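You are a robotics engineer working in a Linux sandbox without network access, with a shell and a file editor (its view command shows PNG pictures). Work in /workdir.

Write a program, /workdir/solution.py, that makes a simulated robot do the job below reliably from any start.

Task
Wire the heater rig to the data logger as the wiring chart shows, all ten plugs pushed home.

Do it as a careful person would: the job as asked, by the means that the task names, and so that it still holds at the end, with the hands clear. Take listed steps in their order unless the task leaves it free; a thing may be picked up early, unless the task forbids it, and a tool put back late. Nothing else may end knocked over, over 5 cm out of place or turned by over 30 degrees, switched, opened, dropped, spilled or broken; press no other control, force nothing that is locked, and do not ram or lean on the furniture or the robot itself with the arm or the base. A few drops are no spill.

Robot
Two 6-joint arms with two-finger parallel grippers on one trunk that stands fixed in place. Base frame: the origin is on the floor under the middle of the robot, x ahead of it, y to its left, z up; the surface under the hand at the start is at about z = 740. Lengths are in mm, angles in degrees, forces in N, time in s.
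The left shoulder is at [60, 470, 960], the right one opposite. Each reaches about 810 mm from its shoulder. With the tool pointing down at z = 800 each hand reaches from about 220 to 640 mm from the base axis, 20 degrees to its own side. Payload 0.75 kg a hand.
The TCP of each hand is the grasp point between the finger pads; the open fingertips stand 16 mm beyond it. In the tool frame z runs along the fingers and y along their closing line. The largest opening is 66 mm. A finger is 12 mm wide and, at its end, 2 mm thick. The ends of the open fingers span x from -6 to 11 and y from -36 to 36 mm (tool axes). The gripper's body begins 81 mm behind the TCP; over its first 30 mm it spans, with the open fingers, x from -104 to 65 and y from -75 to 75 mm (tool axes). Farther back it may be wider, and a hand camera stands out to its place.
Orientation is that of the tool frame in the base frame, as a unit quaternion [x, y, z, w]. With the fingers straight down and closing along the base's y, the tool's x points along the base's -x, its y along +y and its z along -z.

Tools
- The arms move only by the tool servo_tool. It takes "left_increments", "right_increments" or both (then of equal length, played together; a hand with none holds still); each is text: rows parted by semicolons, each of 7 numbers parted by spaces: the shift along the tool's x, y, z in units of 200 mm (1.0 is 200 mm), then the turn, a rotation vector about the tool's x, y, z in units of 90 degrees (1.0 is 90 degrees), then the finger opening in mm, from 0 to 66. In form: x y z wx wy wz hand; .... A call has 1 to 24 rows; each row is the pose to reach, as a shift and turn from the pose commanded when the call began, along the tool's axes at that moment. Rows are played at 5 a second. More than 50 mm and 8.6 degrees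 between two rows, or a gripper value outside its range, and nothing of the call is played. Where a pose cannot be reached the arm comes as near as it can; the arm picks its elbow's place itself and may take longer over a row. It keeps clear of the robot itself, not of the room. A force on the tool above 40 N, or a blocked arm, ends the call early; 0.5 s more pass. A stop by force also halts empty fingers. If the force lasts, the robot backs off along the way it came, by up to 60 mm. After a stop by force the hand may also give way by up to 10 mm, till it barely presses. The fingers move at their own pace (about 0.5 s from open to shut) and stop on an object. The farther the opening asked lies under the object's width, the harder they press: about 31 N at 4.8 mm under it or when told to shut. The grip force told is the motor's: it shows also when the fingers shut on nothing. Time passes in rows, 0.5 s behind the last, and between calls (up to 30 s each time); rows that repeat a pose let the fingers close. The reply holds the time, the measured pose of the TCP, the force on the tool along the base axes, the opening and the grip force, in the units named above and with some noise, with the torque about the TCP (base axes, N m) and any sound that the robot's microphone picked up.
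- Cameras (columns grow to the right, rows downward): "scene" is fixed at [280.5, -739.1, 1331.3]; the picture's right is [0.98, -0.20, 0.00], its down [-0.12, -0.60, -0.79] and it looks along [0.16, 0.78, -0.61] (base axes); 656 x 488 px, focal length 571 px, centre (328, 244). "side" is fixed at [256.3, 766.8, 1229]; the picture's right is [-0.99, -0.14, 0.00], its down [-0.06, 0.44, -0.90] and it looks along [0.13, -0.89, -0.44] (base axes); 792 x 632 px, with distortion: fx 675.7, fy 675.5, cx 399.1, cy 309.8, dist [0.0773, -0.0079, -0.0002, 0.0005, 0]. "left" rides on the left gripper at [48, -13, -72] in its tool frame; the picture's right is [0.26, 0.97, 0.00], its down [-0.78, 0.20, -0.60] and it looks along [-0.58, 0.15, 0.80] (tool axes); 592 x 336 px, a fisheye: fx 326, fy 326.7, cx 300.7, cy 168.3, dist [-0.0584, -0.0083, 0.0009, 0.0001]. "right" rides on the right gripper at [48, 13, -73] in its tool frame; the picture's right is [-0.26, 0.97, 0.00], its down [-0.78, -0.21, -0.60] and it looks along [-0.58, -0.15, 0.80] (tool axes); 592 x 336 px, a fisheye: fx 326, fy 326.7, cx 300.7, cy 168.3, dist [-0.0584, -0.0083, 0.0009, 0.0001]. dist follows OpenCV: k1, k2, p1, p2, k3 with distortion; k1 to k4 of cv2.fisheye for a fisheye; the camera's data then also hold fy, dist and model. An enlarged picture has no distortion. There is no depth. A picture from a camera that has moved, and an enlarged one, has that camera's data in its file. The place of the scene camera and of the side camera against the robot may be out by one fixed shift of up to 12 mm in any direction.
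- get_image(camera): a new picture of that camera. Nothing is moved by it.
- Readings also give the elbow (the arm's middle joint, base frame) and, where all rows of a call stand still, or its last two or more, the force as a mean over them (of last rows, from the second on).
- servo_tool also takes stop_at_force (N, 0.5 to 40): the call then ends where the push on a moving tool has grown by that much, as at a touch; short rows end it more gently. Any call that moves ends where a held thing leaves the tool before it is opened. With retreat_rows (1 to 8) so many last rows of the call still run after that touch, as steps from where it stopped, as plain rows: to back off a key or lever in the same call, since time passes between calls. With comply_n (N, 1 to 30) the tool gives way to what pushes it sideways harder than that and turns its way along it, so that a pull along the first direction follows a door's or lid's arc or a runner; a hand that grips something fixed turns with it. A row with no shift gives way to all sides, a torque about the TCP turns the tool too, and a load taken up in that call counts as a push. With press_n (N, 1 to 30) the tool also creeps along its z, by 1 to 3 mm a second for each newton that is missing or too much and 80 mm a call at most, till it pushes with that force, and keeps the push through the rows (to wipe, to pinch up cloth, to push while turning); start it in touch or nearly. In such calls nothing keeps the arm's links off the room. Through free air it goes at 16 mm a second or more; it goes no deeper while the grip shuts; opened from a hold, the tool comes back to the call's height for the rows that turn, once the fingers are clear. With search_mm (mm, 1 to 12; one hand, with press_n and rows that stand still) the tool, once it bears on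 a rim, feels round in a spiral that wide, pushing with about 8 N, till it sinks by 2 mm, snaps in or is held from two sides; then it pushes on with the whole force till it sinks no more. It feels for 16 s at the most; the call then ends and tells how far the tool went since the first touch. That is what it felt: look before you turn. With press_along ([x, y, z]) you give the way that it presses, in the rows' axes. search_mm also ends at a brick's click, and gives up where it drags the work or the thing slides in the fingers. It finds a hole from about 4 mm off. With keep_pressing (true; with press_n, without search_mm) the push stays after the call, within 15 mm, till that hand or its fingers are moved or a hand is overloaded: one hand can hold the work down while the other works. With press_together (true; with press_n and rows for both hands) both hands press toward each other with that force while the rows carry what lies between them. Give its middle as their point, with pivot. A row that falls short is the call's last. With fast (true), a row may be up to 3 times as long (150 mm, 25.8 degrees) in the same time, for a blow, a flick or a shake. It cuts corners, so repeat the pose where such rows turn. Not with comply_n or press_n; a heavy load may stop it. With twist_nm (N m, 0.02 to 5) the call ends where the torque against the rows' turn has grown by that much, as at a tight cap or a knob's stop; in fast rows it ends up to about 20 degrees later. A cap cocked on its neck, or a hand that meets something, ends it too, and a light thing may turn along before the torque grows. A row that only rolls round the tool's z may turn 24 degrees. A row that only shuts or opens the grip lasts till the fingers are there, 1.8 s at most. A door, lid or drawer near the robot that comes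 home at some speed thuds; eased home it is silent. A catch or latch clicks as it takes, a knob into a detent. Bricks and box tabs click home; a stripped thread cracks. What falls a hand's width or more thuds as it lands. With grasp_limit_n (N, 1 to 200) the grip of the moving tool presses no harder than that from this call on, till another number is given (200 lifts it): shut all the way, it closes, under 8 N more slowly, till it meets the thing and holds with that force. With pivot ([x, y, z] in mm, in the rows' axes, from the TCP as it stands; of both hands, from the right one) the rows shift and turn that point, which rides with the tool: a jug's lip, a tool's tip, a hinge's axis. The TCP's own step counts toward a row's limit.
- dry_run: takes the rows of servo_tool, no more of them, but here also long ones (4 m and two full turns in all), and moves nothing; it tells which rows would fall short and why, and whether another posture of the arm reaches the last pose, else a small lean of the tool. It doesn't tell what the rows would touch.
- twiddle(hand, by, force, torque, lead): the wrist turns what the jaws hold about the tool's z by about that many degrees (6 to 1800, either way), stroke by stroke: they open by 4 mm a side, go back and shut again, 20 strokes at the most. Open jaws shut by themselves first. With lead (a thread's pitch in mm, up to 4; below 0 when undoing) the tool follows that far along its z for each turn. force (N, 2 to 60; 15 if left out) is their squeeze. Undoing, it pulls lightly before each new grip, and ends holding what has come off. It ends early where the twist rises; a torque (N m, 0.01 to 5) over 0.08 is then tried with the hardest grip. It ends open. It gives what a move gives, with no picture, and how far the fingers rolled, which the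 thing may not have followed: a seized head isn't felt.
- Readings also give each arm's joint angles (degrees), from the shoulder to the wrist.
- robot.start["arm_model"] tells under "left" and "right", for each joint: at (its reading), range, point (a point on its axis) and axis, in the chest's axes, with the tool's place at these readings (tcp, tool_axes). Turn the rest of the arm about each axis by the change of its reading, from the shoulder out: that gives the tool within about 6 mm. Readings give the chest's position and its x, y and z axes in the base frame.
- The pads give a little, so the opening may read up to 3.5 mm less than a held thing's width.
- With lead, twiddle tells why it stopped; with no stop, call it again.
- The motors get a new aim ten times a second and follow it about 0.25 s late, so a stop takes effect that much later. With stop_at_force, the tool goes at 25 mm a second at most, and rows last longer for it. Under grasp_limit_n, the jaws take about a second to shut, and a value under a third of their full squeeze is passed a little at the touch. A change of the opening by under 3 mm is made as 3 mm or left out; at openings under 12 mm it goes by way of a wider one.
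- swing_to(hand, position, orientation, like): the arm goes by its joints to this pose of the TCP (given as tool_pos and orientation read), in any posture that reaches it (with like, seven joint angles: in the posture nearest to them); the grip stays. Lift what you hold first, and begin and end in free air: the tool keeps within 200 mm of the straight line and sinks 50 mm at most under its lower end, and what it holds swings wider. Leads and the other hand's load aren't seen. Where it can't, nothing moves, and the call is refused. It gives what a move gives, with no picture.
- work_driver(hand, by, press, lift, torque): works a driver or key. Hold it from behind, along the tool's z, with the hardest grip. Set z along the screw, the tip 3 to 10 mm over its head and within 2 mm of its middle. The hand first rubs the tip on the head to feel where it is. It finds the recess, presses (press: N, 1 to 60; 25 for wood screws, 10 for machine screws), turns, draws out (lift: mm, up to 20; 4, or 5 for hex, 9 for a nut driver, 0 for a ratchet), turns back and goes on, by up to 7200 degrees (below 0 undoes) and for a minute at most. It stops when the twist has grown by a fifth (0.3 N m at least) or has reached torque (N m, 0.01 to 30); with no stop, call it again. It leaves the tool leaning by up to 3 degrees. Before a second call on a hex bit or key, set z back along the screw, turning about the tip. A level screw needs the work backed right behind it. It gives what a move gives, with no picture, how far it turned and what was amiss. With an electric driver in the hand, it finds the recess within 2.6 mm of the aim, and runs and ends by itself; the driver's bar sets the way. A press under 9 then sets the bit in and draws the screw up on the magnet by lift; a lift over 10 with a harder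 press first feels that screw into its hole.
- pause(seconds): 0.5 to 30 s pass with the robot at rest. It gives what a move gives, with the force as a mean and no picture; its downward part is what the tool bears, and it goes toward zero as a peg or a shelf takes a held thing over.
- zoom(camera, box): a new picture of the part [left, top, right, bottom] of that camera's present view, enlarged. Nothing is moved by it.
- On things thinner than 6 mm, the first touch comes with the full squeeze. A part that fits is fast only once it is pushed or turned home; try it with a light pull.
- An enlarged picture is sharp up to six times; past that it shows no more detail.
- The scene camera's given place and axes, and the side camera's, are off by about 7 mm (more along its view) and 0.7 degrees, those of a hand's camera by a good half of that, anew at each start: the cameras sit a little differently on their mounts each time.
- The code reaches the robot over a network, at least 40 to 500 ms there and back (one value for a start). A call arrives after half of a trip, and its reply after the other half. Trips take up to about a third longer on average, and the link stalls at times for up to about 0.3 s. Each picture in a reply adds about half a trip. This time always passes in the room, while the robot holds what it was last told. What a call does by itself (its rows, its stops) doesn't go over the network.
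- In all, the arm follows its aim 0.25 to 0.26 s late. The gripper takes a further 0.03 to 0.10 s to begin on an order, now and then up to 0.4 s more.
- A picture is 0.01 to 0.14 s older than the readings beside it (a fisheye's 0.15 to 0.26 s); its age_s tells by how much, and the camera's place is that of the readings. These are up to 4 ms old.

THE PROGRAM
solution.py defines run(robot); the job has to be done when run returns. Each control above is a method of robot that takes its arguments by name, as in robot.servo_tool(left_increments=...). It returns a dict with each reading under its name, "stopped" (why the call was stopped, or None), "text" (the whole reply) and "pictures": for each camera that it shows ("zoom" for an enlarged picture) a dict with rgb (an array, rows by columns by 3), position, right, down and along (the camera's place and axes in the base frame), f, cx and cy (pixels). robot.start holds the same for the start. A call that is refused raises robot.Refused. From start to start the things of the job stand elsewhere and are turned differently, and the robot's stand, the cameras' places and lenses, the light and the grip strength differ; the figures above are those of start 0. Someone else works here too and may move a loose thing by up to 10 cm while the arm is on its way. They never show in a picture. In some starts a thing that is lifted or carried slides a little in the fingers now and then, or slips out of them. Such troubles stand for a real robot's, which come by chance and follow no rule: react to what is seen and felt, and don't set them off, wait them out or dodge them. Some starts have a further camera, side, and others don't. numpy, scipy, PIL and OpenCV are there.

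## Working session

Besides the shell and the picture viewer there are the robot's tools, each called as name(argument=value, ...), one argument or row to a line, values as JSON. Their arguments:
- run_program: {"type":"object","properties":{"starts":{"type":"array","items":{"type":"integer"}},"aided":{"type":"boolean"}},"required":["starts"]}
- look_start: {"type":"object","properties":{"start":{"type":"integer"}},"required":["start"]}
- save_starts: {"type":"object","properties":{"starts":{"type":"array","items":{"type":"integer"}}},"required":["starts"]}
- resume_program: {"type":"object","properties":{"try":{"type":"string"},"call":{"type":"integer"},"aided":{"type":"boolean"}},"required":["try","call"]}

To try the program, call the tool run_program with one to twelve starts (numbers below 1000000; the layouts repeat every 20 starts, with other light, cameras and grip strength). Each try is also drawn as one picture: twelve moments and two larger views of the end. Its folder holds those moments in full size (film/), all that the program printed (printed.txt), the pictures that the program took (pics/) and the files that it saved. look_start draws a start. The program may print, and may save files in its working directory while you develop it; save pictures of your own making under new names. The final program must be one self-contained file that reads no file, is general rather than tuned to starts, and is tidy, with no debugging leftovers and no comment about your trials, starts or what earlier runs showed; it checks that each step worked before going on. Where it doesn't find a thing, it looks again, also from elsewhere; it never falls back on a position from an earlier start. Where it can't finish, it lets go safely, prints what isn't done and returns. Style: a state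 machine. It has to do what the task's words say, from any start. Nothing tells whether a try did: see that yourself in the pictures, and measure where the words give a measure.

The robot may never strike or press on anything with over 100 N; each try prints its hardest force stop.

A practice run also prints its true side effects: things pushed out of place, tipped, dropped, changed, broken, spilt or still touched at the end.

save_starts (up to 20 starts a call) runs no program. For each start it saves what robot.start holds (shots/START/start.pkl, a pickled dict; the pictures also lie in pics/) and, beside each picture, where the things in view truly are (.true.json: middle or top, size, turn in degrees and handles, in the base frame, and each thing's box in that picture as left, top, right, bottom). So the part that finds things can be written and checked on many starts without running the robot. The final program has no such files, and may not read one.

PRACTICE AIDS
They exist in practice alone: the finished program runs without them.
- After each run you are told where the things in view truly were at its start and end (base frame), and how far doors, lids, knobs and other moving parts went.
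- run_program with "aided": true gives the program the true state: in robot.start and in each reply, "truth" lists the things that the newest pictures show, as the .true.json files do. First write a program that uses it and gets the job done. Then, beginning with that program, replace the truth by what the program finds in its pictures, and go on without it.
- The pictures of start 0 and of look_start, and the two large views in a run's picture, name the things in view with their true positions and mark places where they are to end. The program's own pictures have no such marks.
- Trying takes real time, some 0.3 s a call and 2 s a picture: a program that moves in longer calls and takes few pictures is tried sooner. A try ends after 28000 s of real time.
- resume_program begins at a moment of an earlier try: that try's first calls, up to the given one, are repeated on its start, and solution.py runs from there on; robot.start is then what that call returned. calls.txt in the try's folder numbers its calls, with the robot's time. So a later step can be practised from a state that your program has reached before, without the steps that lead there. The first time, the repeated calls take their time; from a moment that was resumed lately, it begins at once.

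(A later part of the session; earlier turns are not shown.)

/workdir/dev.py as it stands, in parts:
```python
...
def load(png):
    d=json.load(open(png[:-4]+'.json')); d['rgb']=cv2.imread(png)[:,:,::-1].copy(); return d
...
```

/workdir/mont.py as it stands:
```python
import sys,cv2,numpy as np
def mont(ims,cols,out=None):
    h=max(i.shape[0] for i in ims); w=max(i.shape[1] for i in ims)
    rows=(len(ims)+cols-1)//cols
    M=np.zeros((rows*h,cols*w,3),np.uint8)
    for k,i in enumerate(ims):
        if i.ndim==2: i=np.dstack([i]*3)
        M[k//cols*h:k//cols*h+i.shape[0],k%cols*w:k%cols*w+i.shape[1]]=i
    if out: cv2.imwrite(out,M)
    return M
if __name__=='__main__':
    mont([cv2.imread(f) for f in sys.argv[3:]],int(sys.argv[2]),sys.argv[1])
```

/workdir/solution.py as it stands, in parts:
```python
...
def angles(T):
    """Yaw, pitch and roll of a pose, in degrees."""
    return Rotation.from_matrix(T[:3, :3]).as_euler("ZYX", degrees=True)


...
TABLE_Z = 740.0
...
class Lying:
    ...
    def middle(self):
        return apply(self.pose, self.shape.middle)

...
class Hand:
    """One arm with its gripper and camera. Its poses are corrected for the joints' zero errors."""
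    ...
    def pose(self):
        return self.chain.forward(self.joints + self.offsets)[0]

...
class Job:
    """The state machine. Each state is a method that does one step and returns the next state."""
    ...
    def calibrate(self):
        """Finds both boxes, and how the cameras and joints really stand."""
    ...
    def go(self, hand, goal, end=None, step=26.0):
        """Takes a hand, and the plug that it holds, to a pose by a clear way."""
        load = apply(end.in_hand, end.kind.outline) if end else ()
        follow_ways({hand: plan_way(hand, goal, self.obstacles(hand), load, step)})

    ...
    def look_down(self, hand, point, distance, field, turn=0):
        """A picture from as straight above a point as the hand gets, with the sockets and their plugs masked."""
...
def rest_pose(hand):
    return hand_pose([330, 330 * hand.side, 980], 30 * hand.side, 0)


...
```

```bash
cd /workdir; tail -n +401 src/k_job.py; cat xdev.py; cat dev.py
```

```text
            pose, share = panel.find(picture, picture.hidden)
            if share > 0.5 and norm(pose[:3, 3] - panel.pose[:3, 3]) < 60:
                pose = panel.track(picture, pose, 1, picture.hidden, (20, 20, 20, 10, 10, 10))[0]
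                views.append(PanelView(hand, panel, picture, pose))
        move(hand, rest_pose(hand))
        if len(views) < 3:
            raise Trouble(f"the {own.name} was not seen from enough sides")
        return views

    # ------------------------------------------------------------ looking for plugs

    def look_down(self, hand, point, distance, field, turn=0):
        """A picture from as straight above a point as the hand gets, with the sockets and their plugs masked."""
        ways = [(90, -30), (60, -25), (90, -15), (30, -15), (0, -5), (-30, 10)]
        for yaw, tilt in ways[turn:] + ways[:turn]:
            goal = view_pose(hand, point, distance, yaw * hand.side, tilt)
            if hand.reach(goal, bend=20) is None or clearance(self.obstacles(hand), apply(goal, hand_points(66))) < 20:
                continue
            hand.opening = FULL_OPENING
            self.go(hand, goal)
            return hand.look(point, field)
        return None

    def plugs_in(self, picture, kinds):
        """The loose plugs that a picture shows."""
        patches = [apply(panel.pose @ panel.socket(index), [(0, y, z) for y in (-15, 15) for z in (-10, 10)])
                   for panel in self.panels.values() for index in range(len(panel.shapes))]
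        taken = [apply(end.seat, end.kind.corners) for lead in self.leads for end in lead.ends if end.home]
        picture.hidden = cover(picture, patches + taken, 2)
        limit = max(panel.pose[0, 3] for panel in self.panels.values()) + 85
        return [plug for kind in kinds for plug in find_plugs(picture, kind)
                if plug.middle[0] < limit and clearance(self.blocks(), plug.middle[None]) > 3]

    def search(self, hand, counts, hints):
        """Looks over the hand's side of the bench until so many plugs of each kind are found, or all is seen."""
        x, y = np.mean([panel.pose[:2, 3] for panel in self.panels.values()], 0)
        places = [(x - back, y + hand.side * out, 360, 0) for back in (75, 190) for out in (220, 370)]
        places += [(x - back, y + hand.side * out, 300, turn) for back, turn in ((60, 0), (180, 0), (120, 3), (0, 3))
                   for out in (80, 200, 320, 440)]
        hints = [hint.middle[:2] for hint in hints if counts.get(hint.kind)]
        found = []

        def missing():
            return [kind for kind, count in counts.items() if sum(plug.kind is kind for plug in found) < count]

        while missing() and (hints or places):
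            if hints:
                near = [hint for hint in hints if (np.abs(hint - hints[0]) < (130, 190)).all()]
                place = (*(np.min(near, 0) + np.max(near, 0)) / 2, 340, 0)
                hints = [hint for hint in hints[1:] if (np.abs(hint - place[:2]) > (70, 100)).any()]
            else:
                place = places.pop(0)
            picture = self.look_down(hand, np.array([*place[:2], TABLE_Z]), place[2], 1.05 * place[2], place[3])
            if picture:
                seen = [plug for plug in self.plugs_in(picture, missing())
                        if hand.side * (plug.middle[1] - y + 200 * plug.pose[1, 0]) > -20]
                found = [plug for kind in counts for plug in merged(p for p in found + seen if p.kind is kind)]
        return [plug for kind, count in counts.items() for plug in [p for p in found if p.kind is kind][:count]]

    def count_loose(self, end):
        """How many plugs of this end's kind lie loose on its side."""
        return sum(other.hand is end.hand and other.kind is end.kind and not other.home and not other.held
                   for lead in self.leads for other in lead.ends)

    def search_kind(self, end):
        """Finds anew the loose plugs of this end's kind on its side."""
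        known = [plug for plug in self.loose[end.hand] if plug.kind is end.kind]
        found = self.search(end.hand, {end.kind: self.count_loose(end)}, [end.plug] * bool(end.plug) + known)
        if not found:
            raise Trouble(f"no {end.kind.name} plug was found")
        self.loose[end.hand] = [plug for plug in self.loose[end.hand] if plug not in known] + found
        return found

    def claim(self, end, plug):
        end.plug, end.poor_grips = plug, []
        self.loose[end.hand].remove(plug)

    def look_again(self, end):
        """A near view of an end's plug; if that is not where it was, it is searched for."""
        for turn in (0, 0, 1, 3):
            picture = self.look_down(end.hand, end.plug.middle, 270, 230, turn)
            if picture and self.seen_in_socket(end, picture):
                return picture
            seen = self.plugs_in(picture, [end.kind]) if picture else []
            others = [plug for plug in self.loose[end.hand] if plug.kind is end.kind]
            for plug in seen:
                away = norm((plug.middle - end.plug.middle)[:2])
                if away < 20 and all(norm(plug.middle - other.middle) > away for other in others):
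                    end.plug = plug
                    return picture
            pairs = matched(others + [end.plug], self.search_kind(end))
            for old, new in pairs:
                if old is end.plug and len(pairs) > len(others):
                    self.loose[end.hand].remove(new)
                    end.plug = new
        raise Trouble(f"the plug for {end.label} was not found")

    def depth_in_socket(self, end, pose):
        """How deep the pins of a plug at this pose are in the socket; below zero if they are not in line with it."""
        tips = apply(inv(end.face @ end.panel.socket(end.index)) @ pose, [end.kind.pin_length, 0, 0])
        return tips[0] if norm(tips[1:]) < 5 else -1.0

    def seen_in_socket(self, end, picture):
        """Whether a picture from above shows the plug in its socket; if so, its pose is kept."""
        if not in_view(picture, apply(end.seat, end.kind.outline)).all():
            return False
        guesses = [end.seat @ shift(-out) for out in (0, 3, 6, 9)]
        pose, share = best_fit(picture, end.kind, guesses, 2, (3, 2, 1), (4, 2, 1.5, 4, 3, 2))
        if share > 0.55:
            end.plug = Lying(end.kind, end.kind, pose, share)
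        return share > 0.55

    def is_home(self, end):
        """Whether the plug's body is seen to sit against the box."""
        return True

    # ------------------------------------------------------------ handling plugs

    def choose_roll(self, end, in_hand):
        """The least roll about its axis with which the hand can push a plug home that it holds so, or None."""
        for roll in (0,) if end.kind is THERMOCOUPLE else (0, 10, 18, 26, 34):
            seat = end.face @ end.panel.socket(end.index) @ frame(roll=-roll * end.hand.side)
            tool = seat @ inv(in_hand)
            others = [block for block in self.blocks() if block.distance(apply(seat, [end.kind.middle])) > 0]
            if (end.hand.reach(tool, bend=40) is not None
                    and clearance(others, apply(tool, hand_points(end.kind.width + 9))) > 2):
                return -roll * end.hand.side
        return None

    def choose_grip(self, hand, plug, busy, end):
        """The best grip that the hand can reach; a firm one only if it also serves to plug that end in."""
        neighbours = [Block.around(other.pose, other.shape) for other in self.loose[hand]
                      if 12 < norm(other.middle - plug.middle) < 120]
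        obstacles, options = self.obstacles(hand), []
        for grip in GRIPS:
            cost = grip.cost(plug, busy) if end or not grip.firm else None
            if cost is not None:
                tried = end.poor_grips if end else []
                cost += sum(0.7 * grip.firm + 1.5 * (grip.along, grip.height).__eq__((poor.along, poor.height))
                            for poor in tried)
                options.append((cost, grip))
        best, rolls = (np.inf, None), {}
        for cost, grip in sorted(options, key=lambda option: option[0]):
            if cost >= best[0]:
                break
            tool = grip.place(plug)[0]
            points = apply(tool, hand_points(grip.opening(plug)))
            room = clearance(obstacles, points)
            cost += 0.25 * max(0.0, 5 - room) + 0.7 * np.clip(2.5 - clearance(neighbours, points), 0, 6)
            if room < (2.0 if grip.firm else 0.0) or cost >= best[0] or hand.reach(tool, bend=25) is None:
                continue
            if grip.firm and (grip.along, grip.tilt) not in rolls:
                rolls[grip.along, grip.tilt] = self.choose_roll(end, grip.held(plug))
            if not grip.firm or rolls[grip.along, grip.tilt] is not None:
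                best = cost, grip
        if best[1] is None:
            raise Trouble(f"the {plug.kind.name} plug lies where the fingers cannot get at it")
        print(f"grip {best[0]:.1f} {vars(best[1])}")
        return best[1]

    def take(self, hand, plug, grip, busy):
        """Comes down over a plug, checks its place from close by, grips it and, from the bench, lifts it."""
        def above(height):
            tool = grip.place(plug)[0]
            return shift(*height * unit(UP + unit(UP - tool[:3, 1] * tool[2, 1]))) @ tool

        hand.opening = grip.opening(plug)
        self.go(hand, above(45))
        move(hand, above(21), 8.0)
        for _ in range(3):
            picture = hand.look(plug.middle, 100)
            pose, share = plug.shape.fit(picture, plug.pose, (4, 3, 2, 1), hidden=picture.hidden, spread=(3, 3, 3, 4, 4, 3))
            if share < 0.45:
                raise Trouble(f"the {plug.kind.name} plug is not where it was")
            plug.pose = pose
            if norm(difference(above(21), hand.pose)[:2]) < 3:
                break
            move(hand, above(20), 5.0)
        move(hand, above(10), 5.0)
        move(hand, above(0), 4.0, in_touch=True)
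        error = difference(above(0), hand.pose)
        if abs(error[2]) > 1.2 and error[2] > -4:
            move(hand, shift(z=error[2]) @ above(0), 4.0, in_touch=True)
        print('down', error, difference(above(0), hand.pose)[:3], hand.force)
        set_opening(hand, 0)
        if not -3.5 - grip.by_boot < hand.gap - grip.width(plug) < 0.8 + 2 * (not grip.firm):
            raise Trouble(f"the fingers closed to {hand.gap:.1f} mm on the {plug.kind.name} plug")
        if busy is None:
            return
        ahead = np.arange(-grip.along + 6, plug.kind.pin_length, 2.0)
        if all(busy(apply(plug.pose, [(x, side * (plug.shape.width / 2 + 3), 3) for x in ahead])).max() > 0.6
               for side in (1, -1)):
            back = grip.along + plug.kind.pin_length + 4
            move(hand, shift(*4 * UP - back * unit(plug.pose[:3, 0] * [1, 1, 0])) @ hand.pose, 6.0)
        self.back_out(hand, 24.0, 6.0)

    def set_down(self, hand, plug, grip, busy):
        """Lays a plug that the hand holds on a free spot nearby, within easy reach and clear of the sockets."""
        in_hand = grip.held(plug)
        ends = [end for lead in self.leads for end in lead.ends]
        anchors = [end.hand.pose[:3, 3] if end.held else end.seat[:3, 3]
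                   for end in (self.lead.ends if self.lead else []) if end.held or end.home]
        yaw = angles(plug.pose)[0]
        spread = [(x, y, -4) for x in np.arange(-36, 12, 4) for y in np.arange(-24, 25, 4)]
        easy = Grip(21, 25, 0, 5.5, 1.4, True)
        options = []
        for x, y in itertools.product(np.arange(-130, 41, 10), np.arange(-60, 101, 10) * hand.side):
            pose = frame([*plug.pose[:2, 3] + (x, y), TABLE_Z + plug.shape.height / 2], yaw)
            spot = Lying(plug.kind, plug.shape, pose)
            slack = min((LEAD_LENGTH - 15 - norm(spot.middle - anchor) for anchor in anchors), default=50)
            if np.hypot(x, y) > 25 and not any(end.overhangs(spot) for end in ends):
                cost = 6 * busy(apply(pose, spread)).mean() + np.hypot(x, y) / 150 + max(0, -slack) / 10
                options.append((cost, spot))
        for _, spot in sorted(options, key=lambda option: option[0]):
            tools = shift(z=2) @ spot.pose @ inv(in_hand), easy.place(spot)[0]
            if all(clearance(self.obstacles(hand), apply(tool, hand_points(36))) > 4
                   and hand.reach(tool, bend=35) is not None for tool in tools):
                self.go(hand, shift(z=20) @ tools[0], step=10.0)
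                move(hand, tools[0], 5.0, in_touch=True)
                set_opening(hand, grip.opening(plug) + 2)
                self.back_out(hand, 30.0, 6.0)
                self.back_out(hand, 60.0, 20.0)
                plug.pose = spot.pose
                return
        raise Trouble(f"there is no free spot for the {plug.kind.name} plug")

    def move_aside(self, plug):
        """Moves a plug of another lead from under the sockets."""
        hand = next(hand for hand in self.hands if plug in self.loose[hand])
        self.lead.setbacks += 1
        picture = self.look_down(hand, plug.middle, 270, 230)
        for seen in self.plugs_in(picture, [plug.kind]) if picture else []:
            if norm(seen.middle - plug.middle) < 20:
                plug.pose, plug.shape = seen.pose, seen.shape
                busy = clutter(picture, plug)
                grip = self.choose_grip(hand, plug, busy, None)
                self.take(hand, plug, grip, busy)
                self.set_down(hand, plug, grip, busy)
                return

    def put_back(self, end):
        """Lays the held plug on the bench, clear of the boxes."""
        hand = end.hand
        pose = hand.pose @ end.in_hand
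        spot = frame([min(pose[0, 3], end.face[0, 3] - 85), pose[1, 3], TABLE_Z + 11], angles(pose)[0])
        tool = spot @ inv(end.in_hand)
        tool = shift(z=max(0.0, TABLE_Z + 4 - apply(tool, hand_points(30))[:, 2].min())) @ tool
        self.go(hand, shift(z=35) @ tool, end, 12.0)
        move(hand, tool, 6.0, in_touch=True)
        self.let_go(end)

    def let_go(self, end):
        end.plug.pose, end.in_hand = end.hand.pose @ end.in_hand, None
        self.withdraw(end.hand)

    def look_at_held(self, end):
        return end.hand.look(apply(end.hand.pose @ end.in_hand, [0, 0, 5]), 105)

    def locate_held(self, end, picture, doubt):
        """Measures where the plug sits in the fingers, searching more widely if it has slid."""
        tool, shape = end.hand.pose, end.plug.shape
        if end.hand.gap < shape.width - 4:
            raise Trouble(f"the plug for {end.label} is no longer in the fingers")
        expected = lined_up(end.in_hand, shape)
        pose, share = shape.fit(picture, tool @ end.in_hand, (1 + doubt, 1.5, 1), hidden=picture.hidden,
                                prior=tool @ expected, spread=(doubt, 0.5, doubt, 1, 1 + 2 * doubt, 1))
        if share < 0.6:
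            guesses = [tool @ expected @ frame([x - 20, 0, z], pitch=pitch) @ shift(20)
                       for x in range(-12, 13, 3) for z in range(-6, 7, 3) for pitch in range(-30, 31, 10)]
            wide = best_fit(picture, shape, guesses, 6, (3, 2, 1), (3, 0.5, 3, 1, 8, 1))
            pose, share = max((pose, share), wide, key=lambda fit: fit[1])
        if share < 0.45:
            raise Trouble(f"the plug for {end.label} is not seen in the fingers")
        end.in_hand = inv(tool) @ pose
        end.share = share

    def sight(self, end):
        """Measures the held plug and the face of the box in one picture."""
        picture = self.look_at_held(end)
        self.locate_held(end, picture, 0.7)
        bodies = [apply(end.hand.pose @ end.in_hand, end.plug.shape.outline)]
        bodies += [apply(other.seat, other.kind.outline) for lead in self.leads for other in lead.ends if other.home]
        face, count = end.panel.track(picture, end.face, 3, cover(picture, bodies), (2, 3, 3, 0.5, 0.5, 0.5))
        if count > 18:
            end.face = face
        print(end.label, end.tips(), round(end.share, 2), count, end.hand.force)

    def press(self, end, force):
        """Pushes the plug along its axis with this force; tells whether it was heard to snap in."""
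        depth = min(end.tips()[0] + 2.5, end.kind.pin_length + 0.5)
        reply = play({end.hand: end.hand.route(end.tool_at(depth), 0.6)}, 2, force * end.face[:3, 0], True)
        self.sight(end)
        return "heard" in reply["text"] and any(sound in reply["text"] for sound in ("snap", "click"))


def rest_pose(hand):
    return hand_pose([330, 330 * hand.side, 980], 30 * hand.side, 0)


def matched(before, after):
    """Pairs the plugs of two looks so that they have moved as little as possible."""
    distances = np.array([[norm((old.middle - new.middle)[:2]) for new in after] for old in before])
    return [(before[i], after[j]) for i, j in zip(*linear_sum_assignment(np.sqrt(distances + 3)))]


def run(robot):
    Job(robot).run()


import pickle, time, copy
np.set_printoptions(precision=1, suppress=True, linewidth=200)
_print = print
class Spy:
    def __init__(s, robot): s.r = robot; s.log = []; s.start = robot.start; s.Refused = robot.Refused
    def __getattr__(s, n):
        if n.startswith('__'): raise AttributeError(n)
        def f(**k):
            r = getattr(s.r, n)(**k); q = dict(r); q.pop('truth', None)
            if q.get('pictures'): q['pictures'] = {c: {a: b for a, b in p.items() if a != 'rgb'} for c, p in r['pictures'].items()}
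            s.log.append((n, k, q))
            for l in r['text'].split('\n'):
                if n == 'servo_tool' and not l.startswith(('left_', 'right_', 'chest', 'clock', 'left joints', 'right joints')): print('  !', l[:200])
            return r
        return f
def run(robot):
    global print
    spy = Spy(robot); out = open('trace.txt', 'w'); t0 = time.time()
    def print(*a, **k): _print(len(spy.log), *a, **k, file=out, flush=True)
    job = Job(spy)
    for name in 'calibrate survey choose fetch pair carry insert push reseat inspect recover finish'.split():
        def wrap_(f, name=name):
            def g():
                print('==', name, round(time.time() - t0), job.end.label if job.end else '')
                r = f()
                if name == 'survey':
                    for h in job.hands: print('  loose', [(p.kind.name[0], *p.middle.round().astype(int).tolist(), round(angles(p.pose)[0]), round(p.share, 2)) for p in job.loose.get(h, [])])
                return r
            g.__name__ = name; return g
        setattr(job, name, wrap_(getattr(job, name)))
    try: job.run()
    finally:
        pickle.dump((robot.start, spy.log), open('log.pkl', 'wb'))
        _print('home', sum(e.home for l in job.leads for e in l.ends), 'setbacks', job.setbacks, 'real s', round(time.time() - t0))
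import json,glob,pickle,cv2,numpy as np
from scipy.spatial.transform import Rotation as Rot
from scipy.optimize import least_squares
from mont import mont
np.set_printoptions(precision=2,suppress=True,linewidth=170)
def load(png):
    d=json.load(open(png[:-4]+'.json')); d['rgb']=cv2.imread(png)[:,:,::-1].copy(); return d
def src(g,*names):
    import glob
    for f in sorted(glob.glob('/workdir/src/*.py')):
        if not names or f.split('/')[-1][0] in names: exec(compile(open(f).read(),f,'exec'),g)
def tool(r,h):
    T=np.eye(4); T[:3,:3]=Rot.from_quat(r[h+'_orientation']).as_matrix(); T[:3,3]=r[h+'_tool_pos']; return T
def draw(p,sets,k=1,crop=None):
    im=cv2.resize(np.clip(p.rgb[:,:,::-1],0,255).astype(np.uint8),None,fx=k,fy=k,interpolation=cv2.INTER_CUBIC)
    allp=[]
    for P,c in sets:
        U=(p.project(P)+.5)*k-.5 if np.shape(P)[-1]==3 else (P+.5)*k-.5
        allp.append(U.reshape(-1,2))
        for u in U.reshape(-1,2):
            if abs(u).max()<1e4: cv2.circle(im,(int(u[0]*16),int(u[1]*16)),10,c,-1,cv2.LINE_AA,4)
    if crop:
        m=np.concatenate(allp); m=(m.min(0)+m.max(0))/2; im=cv2.getRectSubPix(im,(crop,crop),(float(round(m[0]))-.5,float(round(m[1]))-.5))
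    return im
def truth(s):
    T={}
    for f in glob.glob(f'/workdir/shots/{s}/pics/*.true.json')+glob.glob(f'/workdir/shots/{s}/*.true.json'):
        d=json.load(open(f)); d=d if isinstance(d,list) else d.get('things',d)
        for t in d: T[json.dumps({k:v for k,v in t.items() if k!='box'})]=t
    return list(T.values())
def pic(l,g):
    return g['Picture'](dict(rgb=l['rgb'],position=l['pose'][:3,3],right=l['pose'][:3,0],down=l['pose'][:3,1],along=l['pose'][:3,2],f=l['f'][0],cx=l['c'][0]+.5,cy=l['c'][1]+.5))
```

```bash
cd /workdir; grep -v "stops so far: " runs/011_start0/trace.txt | tail -n +240 | cut -c1-200 | head -120; grep -n -B3 -A3 "^54[0-4]\|^ *54[0-4]" runs/011_start0/calls.txt | cut -c1-300 | head -30
```

```text
733 == recover 1351 CH 2
739 == fetch 1357 CH 2
741 grip 1.7 {'along': 16, 'tilt': 25, 'lean': 11, 'margin': 5.5, 'height': 1.4, 'firm': True, 'by_boot': False}
745 fetch: the yellow plug is not where it was
745 == recover 1366 CH 2
751 == fetch 1372 CH 2
753 grip 2.4 {'along': 16, 'tilt': 25, 'lean': 16, 'margin': 5.5, 'height': 4.6, 'firm': True, 'by_boot': False}
757 fetch: the yellow plug is not where it was
757 == recover 1381 CH 2
763 == fetch 1387 CH 2
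765 grip 3.1 {'along': 26, 'tilt': 25, 'lean': 11, 'margin': 5.5, 'height': 1.4, 'firm': True, 'by_boot': False}
768 fetch: the yellow plug is not where it was
768 == recover 1396 CH 2
774 == fetch 1402 CH 2
776 grip 3.7 {'along': 17, 'tilt': 15, 'lean': 17, 'margin': 4.0, 'height': 1.0, 'firm': False, 'by_boot': False}
780 fetch: the yellow plug is not where it was
780 == recover 1413 CH 2
786 == fetch 1420 CH 2
788 grip 3.8 {'along': 17, 'tilt': 15, 'lean': 10, 'margin': 4.0, 'height': 4.6, 'firm': False, 'by_boot': False}
792 fetch: the yellow plug is not where it was
792 == recover 1429 CH 2
798 == fetch 1436 CH 2
800 grip 3.8 {'along': 27, 'tilt': 15, 'lean': 10, 'margin': 4.0, 'height': 1.0, 'firm': False, 'by_boot': False}
803 fetch: the yellow plug is not where it was
803 == recover 1443 CH 2
809 == fetch 1450 CH 2
811 grip 3.8 {'along': 27, 'tilt': 15, 'lean': 17, 'margin': 4.0, 'height': 4.6, 'firm': False, 'by_boot': False}
814 fetch: the yellow plug is not where it was
814 == recover 1457 CH 2
820 == fetch 1464 CH 2
822 grip 3.9 {'along': 8, 'tilt': 15, 'lean': 17, 'margin': 4.0, 'height': 4.6, 'firm': False, 'by_boot': False}
826 fetch: the yellow plug is not where it was
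826 == recover 1473 CH 2
832 == fetch 1480 CH 2
834 grip 4.1 {'along': 8, 'tilt': 15, 'lean': 10, 'margin': 4.0, 'height': 1.0, 'firm': False, 'by_boot': False}
838 fetch: the yellow plug is not where it was
838 == recover 1489 CH 2
844 == fetch 1496 CH 2
846 grip 4.6 {'along': 41.25, 'tilt': 15, 'lean': 24, 'margin': 4.0, 'height': 0.5, 'firm': False, 'by_boot': True}
849 fetch: the yellow plug is not where it was
849 == recover 1503 CH 2
855 == survey 1509 CH 2
855   loose [('y', 317, 238, 755, 88, 0.73)]
855   loose [('y', 361, -609, 759, -89, 0.69)]
855 == inspect 1509 CH 2
855 == finish 1509 CH 2
855 not connected: CH 2 to BASE, AIR to CH 1
537-537 844.2 s servo_tool
538-538 844.3 s zoom
539-539 846.4 s servo_tool
540:540 846.5 s zoom
541:541 848.6 s servo_tool
542:542 848.6 s zoom
543:543 850.5 s servo_tool
544:544 851.8 s pause
545-545 853.4 s servo_tool
546-546 855.4 s servo_tool
547-547 857.4 s servo_tool
```

View /workdir/runs/011_start0/film.png

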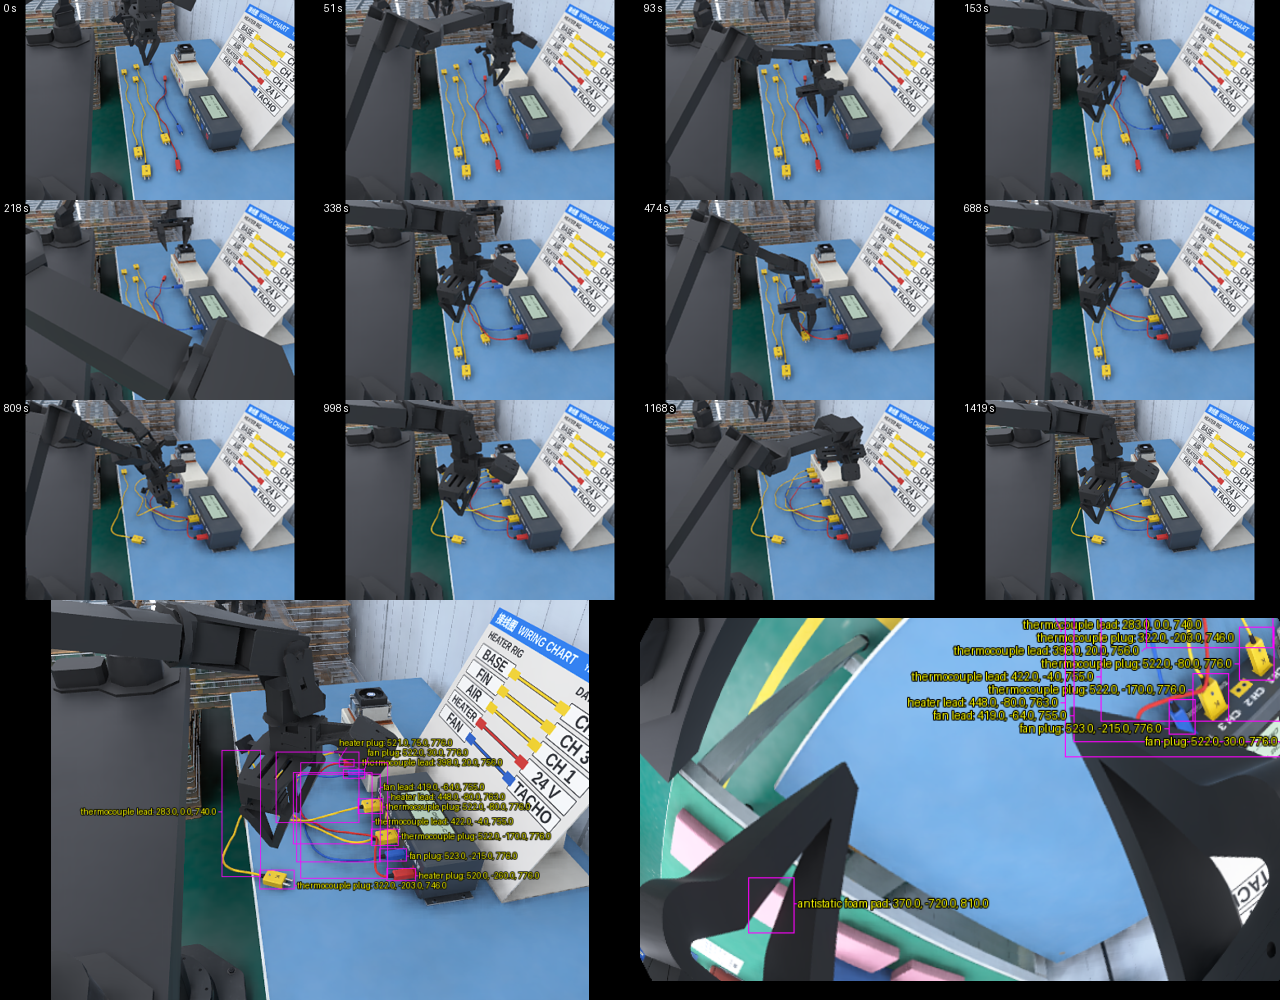

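```bash
cd /workdir; ls runs/011_start0/pics | head -60 | tr '\n' ' '; ls runs/011_start0/pics | wc -l; cat mont.py
```

```text
000_left.json 000_left.png 000_right.json 000_right.png 000_scene.json 000_scene.png 000_side.json 000_side.png 005_zoom.json 005_zoom.png 009_zoom.json 009_zoom.png 013_left.json 013_left.png 017_right.json 017_right.png 021_zoom.json 021_zoom.png 023_zoom.json 023_zoom.png 026_zoom.json 026_zoom.png 028_zoom.json 028_zoom.png 031_zoom.json 031_zoom.png 035_zoom.json 035_zoom.png 037_zoom.json 037_zoom.png 040_zoom.json 040_zoom.png 042_zoom.json 042_zoom.png 045_zoom.json 045_zoom.png 049_zoom.json 049_zoom.png 051_zoom.json 051_zoom.png 054_zoom.json 054_zoom.png 056_zoom.json 056_zoom.png 059_zoom.json 059_zoom.png 061_zoom.json 061_zoom.png 065_zoom.json 065_zoom.png 067_zoom.json 067_zoom.png 073_zoom.json 073_zoom.png 078_zoom.json 078_zoom.png 080_zoom.json 080_zoom.png 082_zoom.json 082_zoom.png 542
import sys,cv2,numpy as np
def mont(ims,cols,out=None):
    h=max(i.shape[0] for i in ims); w=max(i.shape[1] for i in ims)
    rows=(len(ims)+cols-1)//cols
    M=np.zeros((rows*h,cols*w,3),np.uint8)
    for k,i in enumerate(ims):
        if i.ndim==2: i=np.dstack([i]*3)
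        M[k//cols*h:k//cols*h+i.shape[0],k%cols*w:k%cols*w+i.shape[1]]=i
    if out: cv2.imwrite(out,M)
    return M
if __name__=='__main__':
    mont([cv2.imread(f) for f in sys.argv[3:]],int(sys.argv[2]),sys.argv[1])
```

```bash
cd /workdir; head -60 runs/011_start0/calls.txt | tr '\n' ';'; echo; ls runs/011_start0/pics/*.png | tail -3
```

```text
1 1.0 s servo_tool;2 4.2 s servo_tool;3 6.8 s servo_tool;4 6.9 s zoom;5 9.7 s servo_tool;6 12.5 s servo_tool;7 12.6 s zoom;8 15.4 s servo_tool;9 18.7 s servo_tool;10 18.8 s get_image;11 22.1 s servo_tool;12 24.9 s servo_tool;13 25.0 s get_image;14 27.9 s servo_tool;15 31.5 s servo_tool;16 31.6 s zoom;17 34.4 s servo_tool;18 34.4 s zoom;19 37.0 s servo_tool;20 37.1 s zoom;21 40.1 s servo_tool;22 40.2 s zoom;23 43.4 s servo_tool;24 43.5 s zoom;25 47.6 s servo_tool;26 50.8 s servo_tool;27 50.9 s zoom;28 53.7 s servo_tool;29 53.8 s zoom;30 56.4 s servo_tool;31 56.5 s zoom;32 59.4 s servo_tool;33 59.6 s zoom;34 62.7 s servo_tool;35 62.8 s zoom;36 67.0 s servo_tool;37 71.4 s servo_tool;38 71.5 s zoom;39 74.3 s servo_tool;40 74.4 s zoom;41 78.1 s servo_tool;42 78.2 s zoom;43 82.3 s servo_tool;44 82.4 s zoom;45 85.2 s servo_tool;46 85.3 s zoom;47 89.7 s servo_tool;48 89.7 s zoom;49 92.8 s servo_tool;50 94.4 s servo_tool;51 94.5 s zoom;52 95.6 s servo_tool;53 95.7 s zoom;54 97.2 s servo_tool;55 98.6 s servo_tool;56 100.0 s servo_tool;57 101.8 s servo_tool;58 101.8 s zoom;59 103.7 s servo_tool;60 107.9 s servo_tool;
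runs/011_start0/pics/900_zoom.png
runs/011_start0/pics/908_zoom.png
runs/011_start0/pics/911_zoom.png
```

```bash
cd /workdir; cat >> dev.py <<'E'
def runpics(d):
    """call number -> png"""
    calls=[l.split() for l in open(d+'/calls.txt')]
    n=[int(c[0]) for c in calls if c[-1] in('zoom','get_image')]
    f=[p for p in sorted(glob.glob(d+'/pics/*.png'),key=lambda p:int(p.split('/')[-1].split('_')[0])) if not p.split('/')[-1].startswith('000')]
    return dict(zip(n,f))
def show(d,calls,cols,out,size=420):
    P=runpics(d); ims=[]
    for c in calls:
        if c in P:
            im=cv2.imread(P[c]); k=size/max(im.shape[:2]); im=cv2.resize(im,None,fx=k,fy=k,interpolation=cv2.INTER_AREA)
            cv2.putText(im,str(c),(4,18),0,.6,(0,0,255),2); ims.append(im)
    mont(ims,cols,out)
E
python -c "
from dev import *
show('runs/011_start0',list(range(37,47))+[741,743,744,745],3,'v/a.png',500)"
```

```text
(no output)
```

View /workdir/v/a.png

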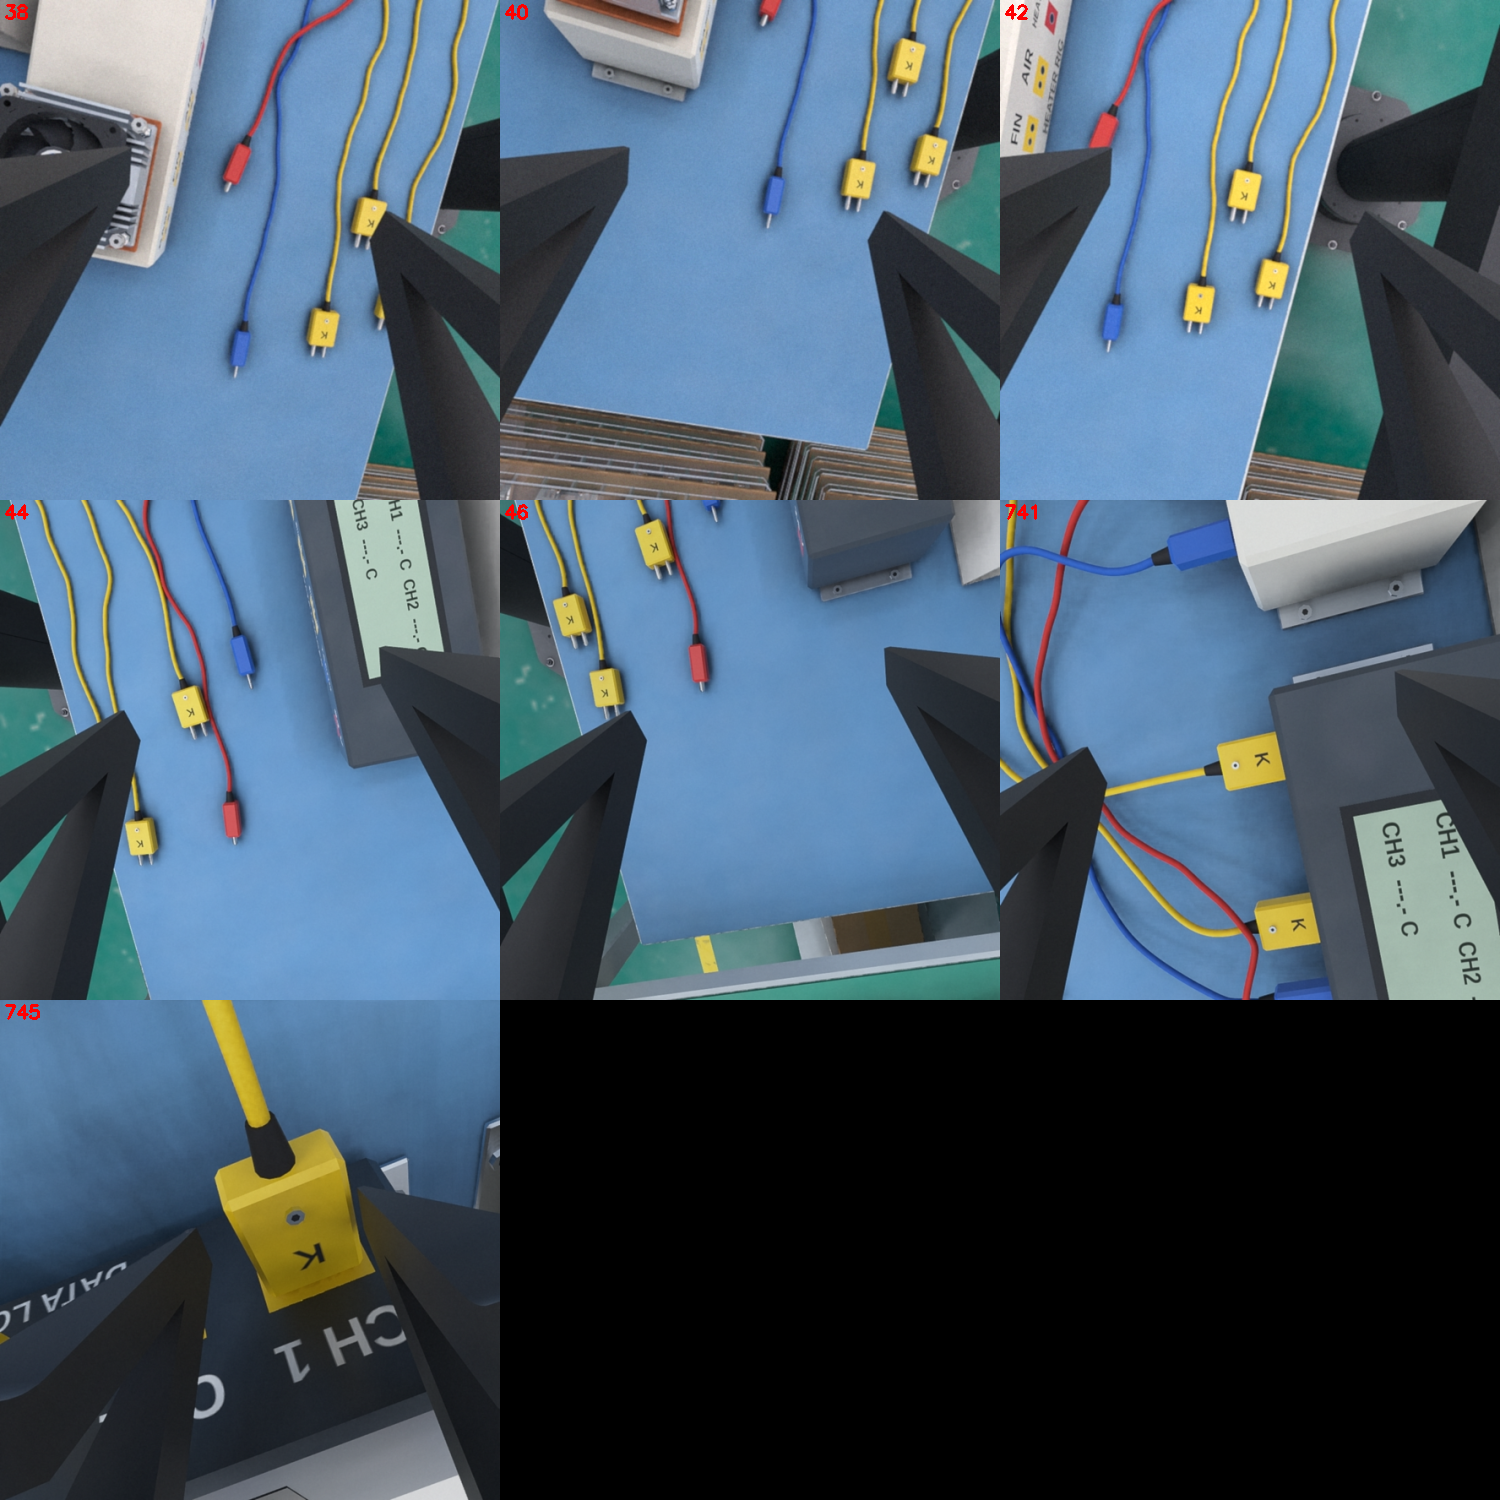

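```bash
cd /workdir
cat > xdev.py <<'E'


import pickle, time, copy
np.set_printoptions(precision=1, suppress=True, linewidth=200)
_print = print
class Spy:
    def __init__(s, robot): s.r = robot; s.log = []; s.start = robot.start; s.Refused = robot.Refused
    def __getattr__(s, n):
        if n.startswith('__'): raise AttributeError(n)
        def f(**k):
            r = getattr(s.r, n)(**k); q = dict(r)
            if q.get('pictures'): q['pictures'] = {c: {a: b for a, b in p.items() if a != 'rgb'} for c, p in r['pictures'].items()}
            s.log.append((n, k, q))
            for l in r['text'].split('\n'):
                if n == 'servo_tool' and not l.startswith(('left_', 'right_', 'chest', 'clock', 'left joints', 'right joints', 'stops so')): print('  !', l[:200])
            return r
        return f
LOOKS = {}
def run(robot):
    global print
    spy = Spy(robot); out = open('trace.txt', 'w'); t0 = time.time()
    def print(*a, **k): _print(len(spy.log), *a, **k, file=out, flush=True)
    job = Job(spy)
    look = Hand.look
    def look_(hand, *a, **k):
        p = look(hand, *a, **k)
        LOOKS[len(spy.log)] = dict(hand=hand.name, tool=hand.pose, gap=hand.gap, pose=p.pose.copy(), panels=[q.pose for q in job.panels.values()],
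            ends=[(e.label, e.home, e.in_hand, e.face, e.roll, e.plug and e.plug.pose) for l in job.leads for e in l.ends], end=job.end and job.end.label)
        return p
    Hand.look = look_
    for name in STATES.split():
        def wrap_(f, name=name):
            def g():
                print('==', name, round(time.time() - t0), round(time.process_time()), job.end.label if job.end else '')
                r = f()
                if name == 'survey':
                    for h in job.hands: print('  loose', [(p.kind.name[0] + '' * (p.kind is p.shape) + 's' * (p.kind is not p.shape), *p.middle.round().astype(int).tolist(), round(angles(p.pose)[0]), round(float(p.share), 2)) for p in job.loose.get(h, [])])
                return r
            g.__name__ = name; return g
        if hasattr(job, name): setattr(job, name, wrap_(getattr(job, name)))
    try: MAIN(job)
    finally:
        pickle.dump((robot.start, spy.log), open('log.pkl', 'wb')); pickle.dump(LOOKS, open('looks.pkl', 'wb'))
        _print('home', sum(e.home for l in job.leads for e in l.ends), 'setbacks', job.setbacks, 'real s', round(time.time() - t0))
STATES = 'calibrate survey choose fetch pair carry insert push reseat inspect recover finish'
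def MAIN(job): job.run()
E
cat > x6.py <<'E'
def MAIN(job):
    job.calibrate()
    x, y = np.mean([panel.pose[:2, 3] for panel in job.panels.values()], 0)
    for hand in job.hands:
        for back, out, d in ((75, 220, 360), (75, 370, 360), (190, 370, 360), (190, 220, 360), (130, 150, 270), (130, 290, 270)):
            job.look_down(hand, np.array([x - back, y + hand.side * out, TABLE_Z]), d, 1.05 * d if d > 300 else 230)
        job.go(hand, rest_pose(hand))
E
cat src/*.py xdev.py x6.py > solution.py
cat >> dev.py <<'E'
def looks(d,g,calls=None):
    P=runpics(d); L=pickle.load(open(d+'/looks.pkl','rb')); out={}
    for c,l in L.items():
        if calls is not None and c not in calls: continue
        p=g['Picture'](load(P[c])); p.pose=l['pose']; p.hidden=g['finger_mask'](p,l['tool'],l['gap']); p.info=l; out[c]=p
    return out
E
```

```text
(no output)
```

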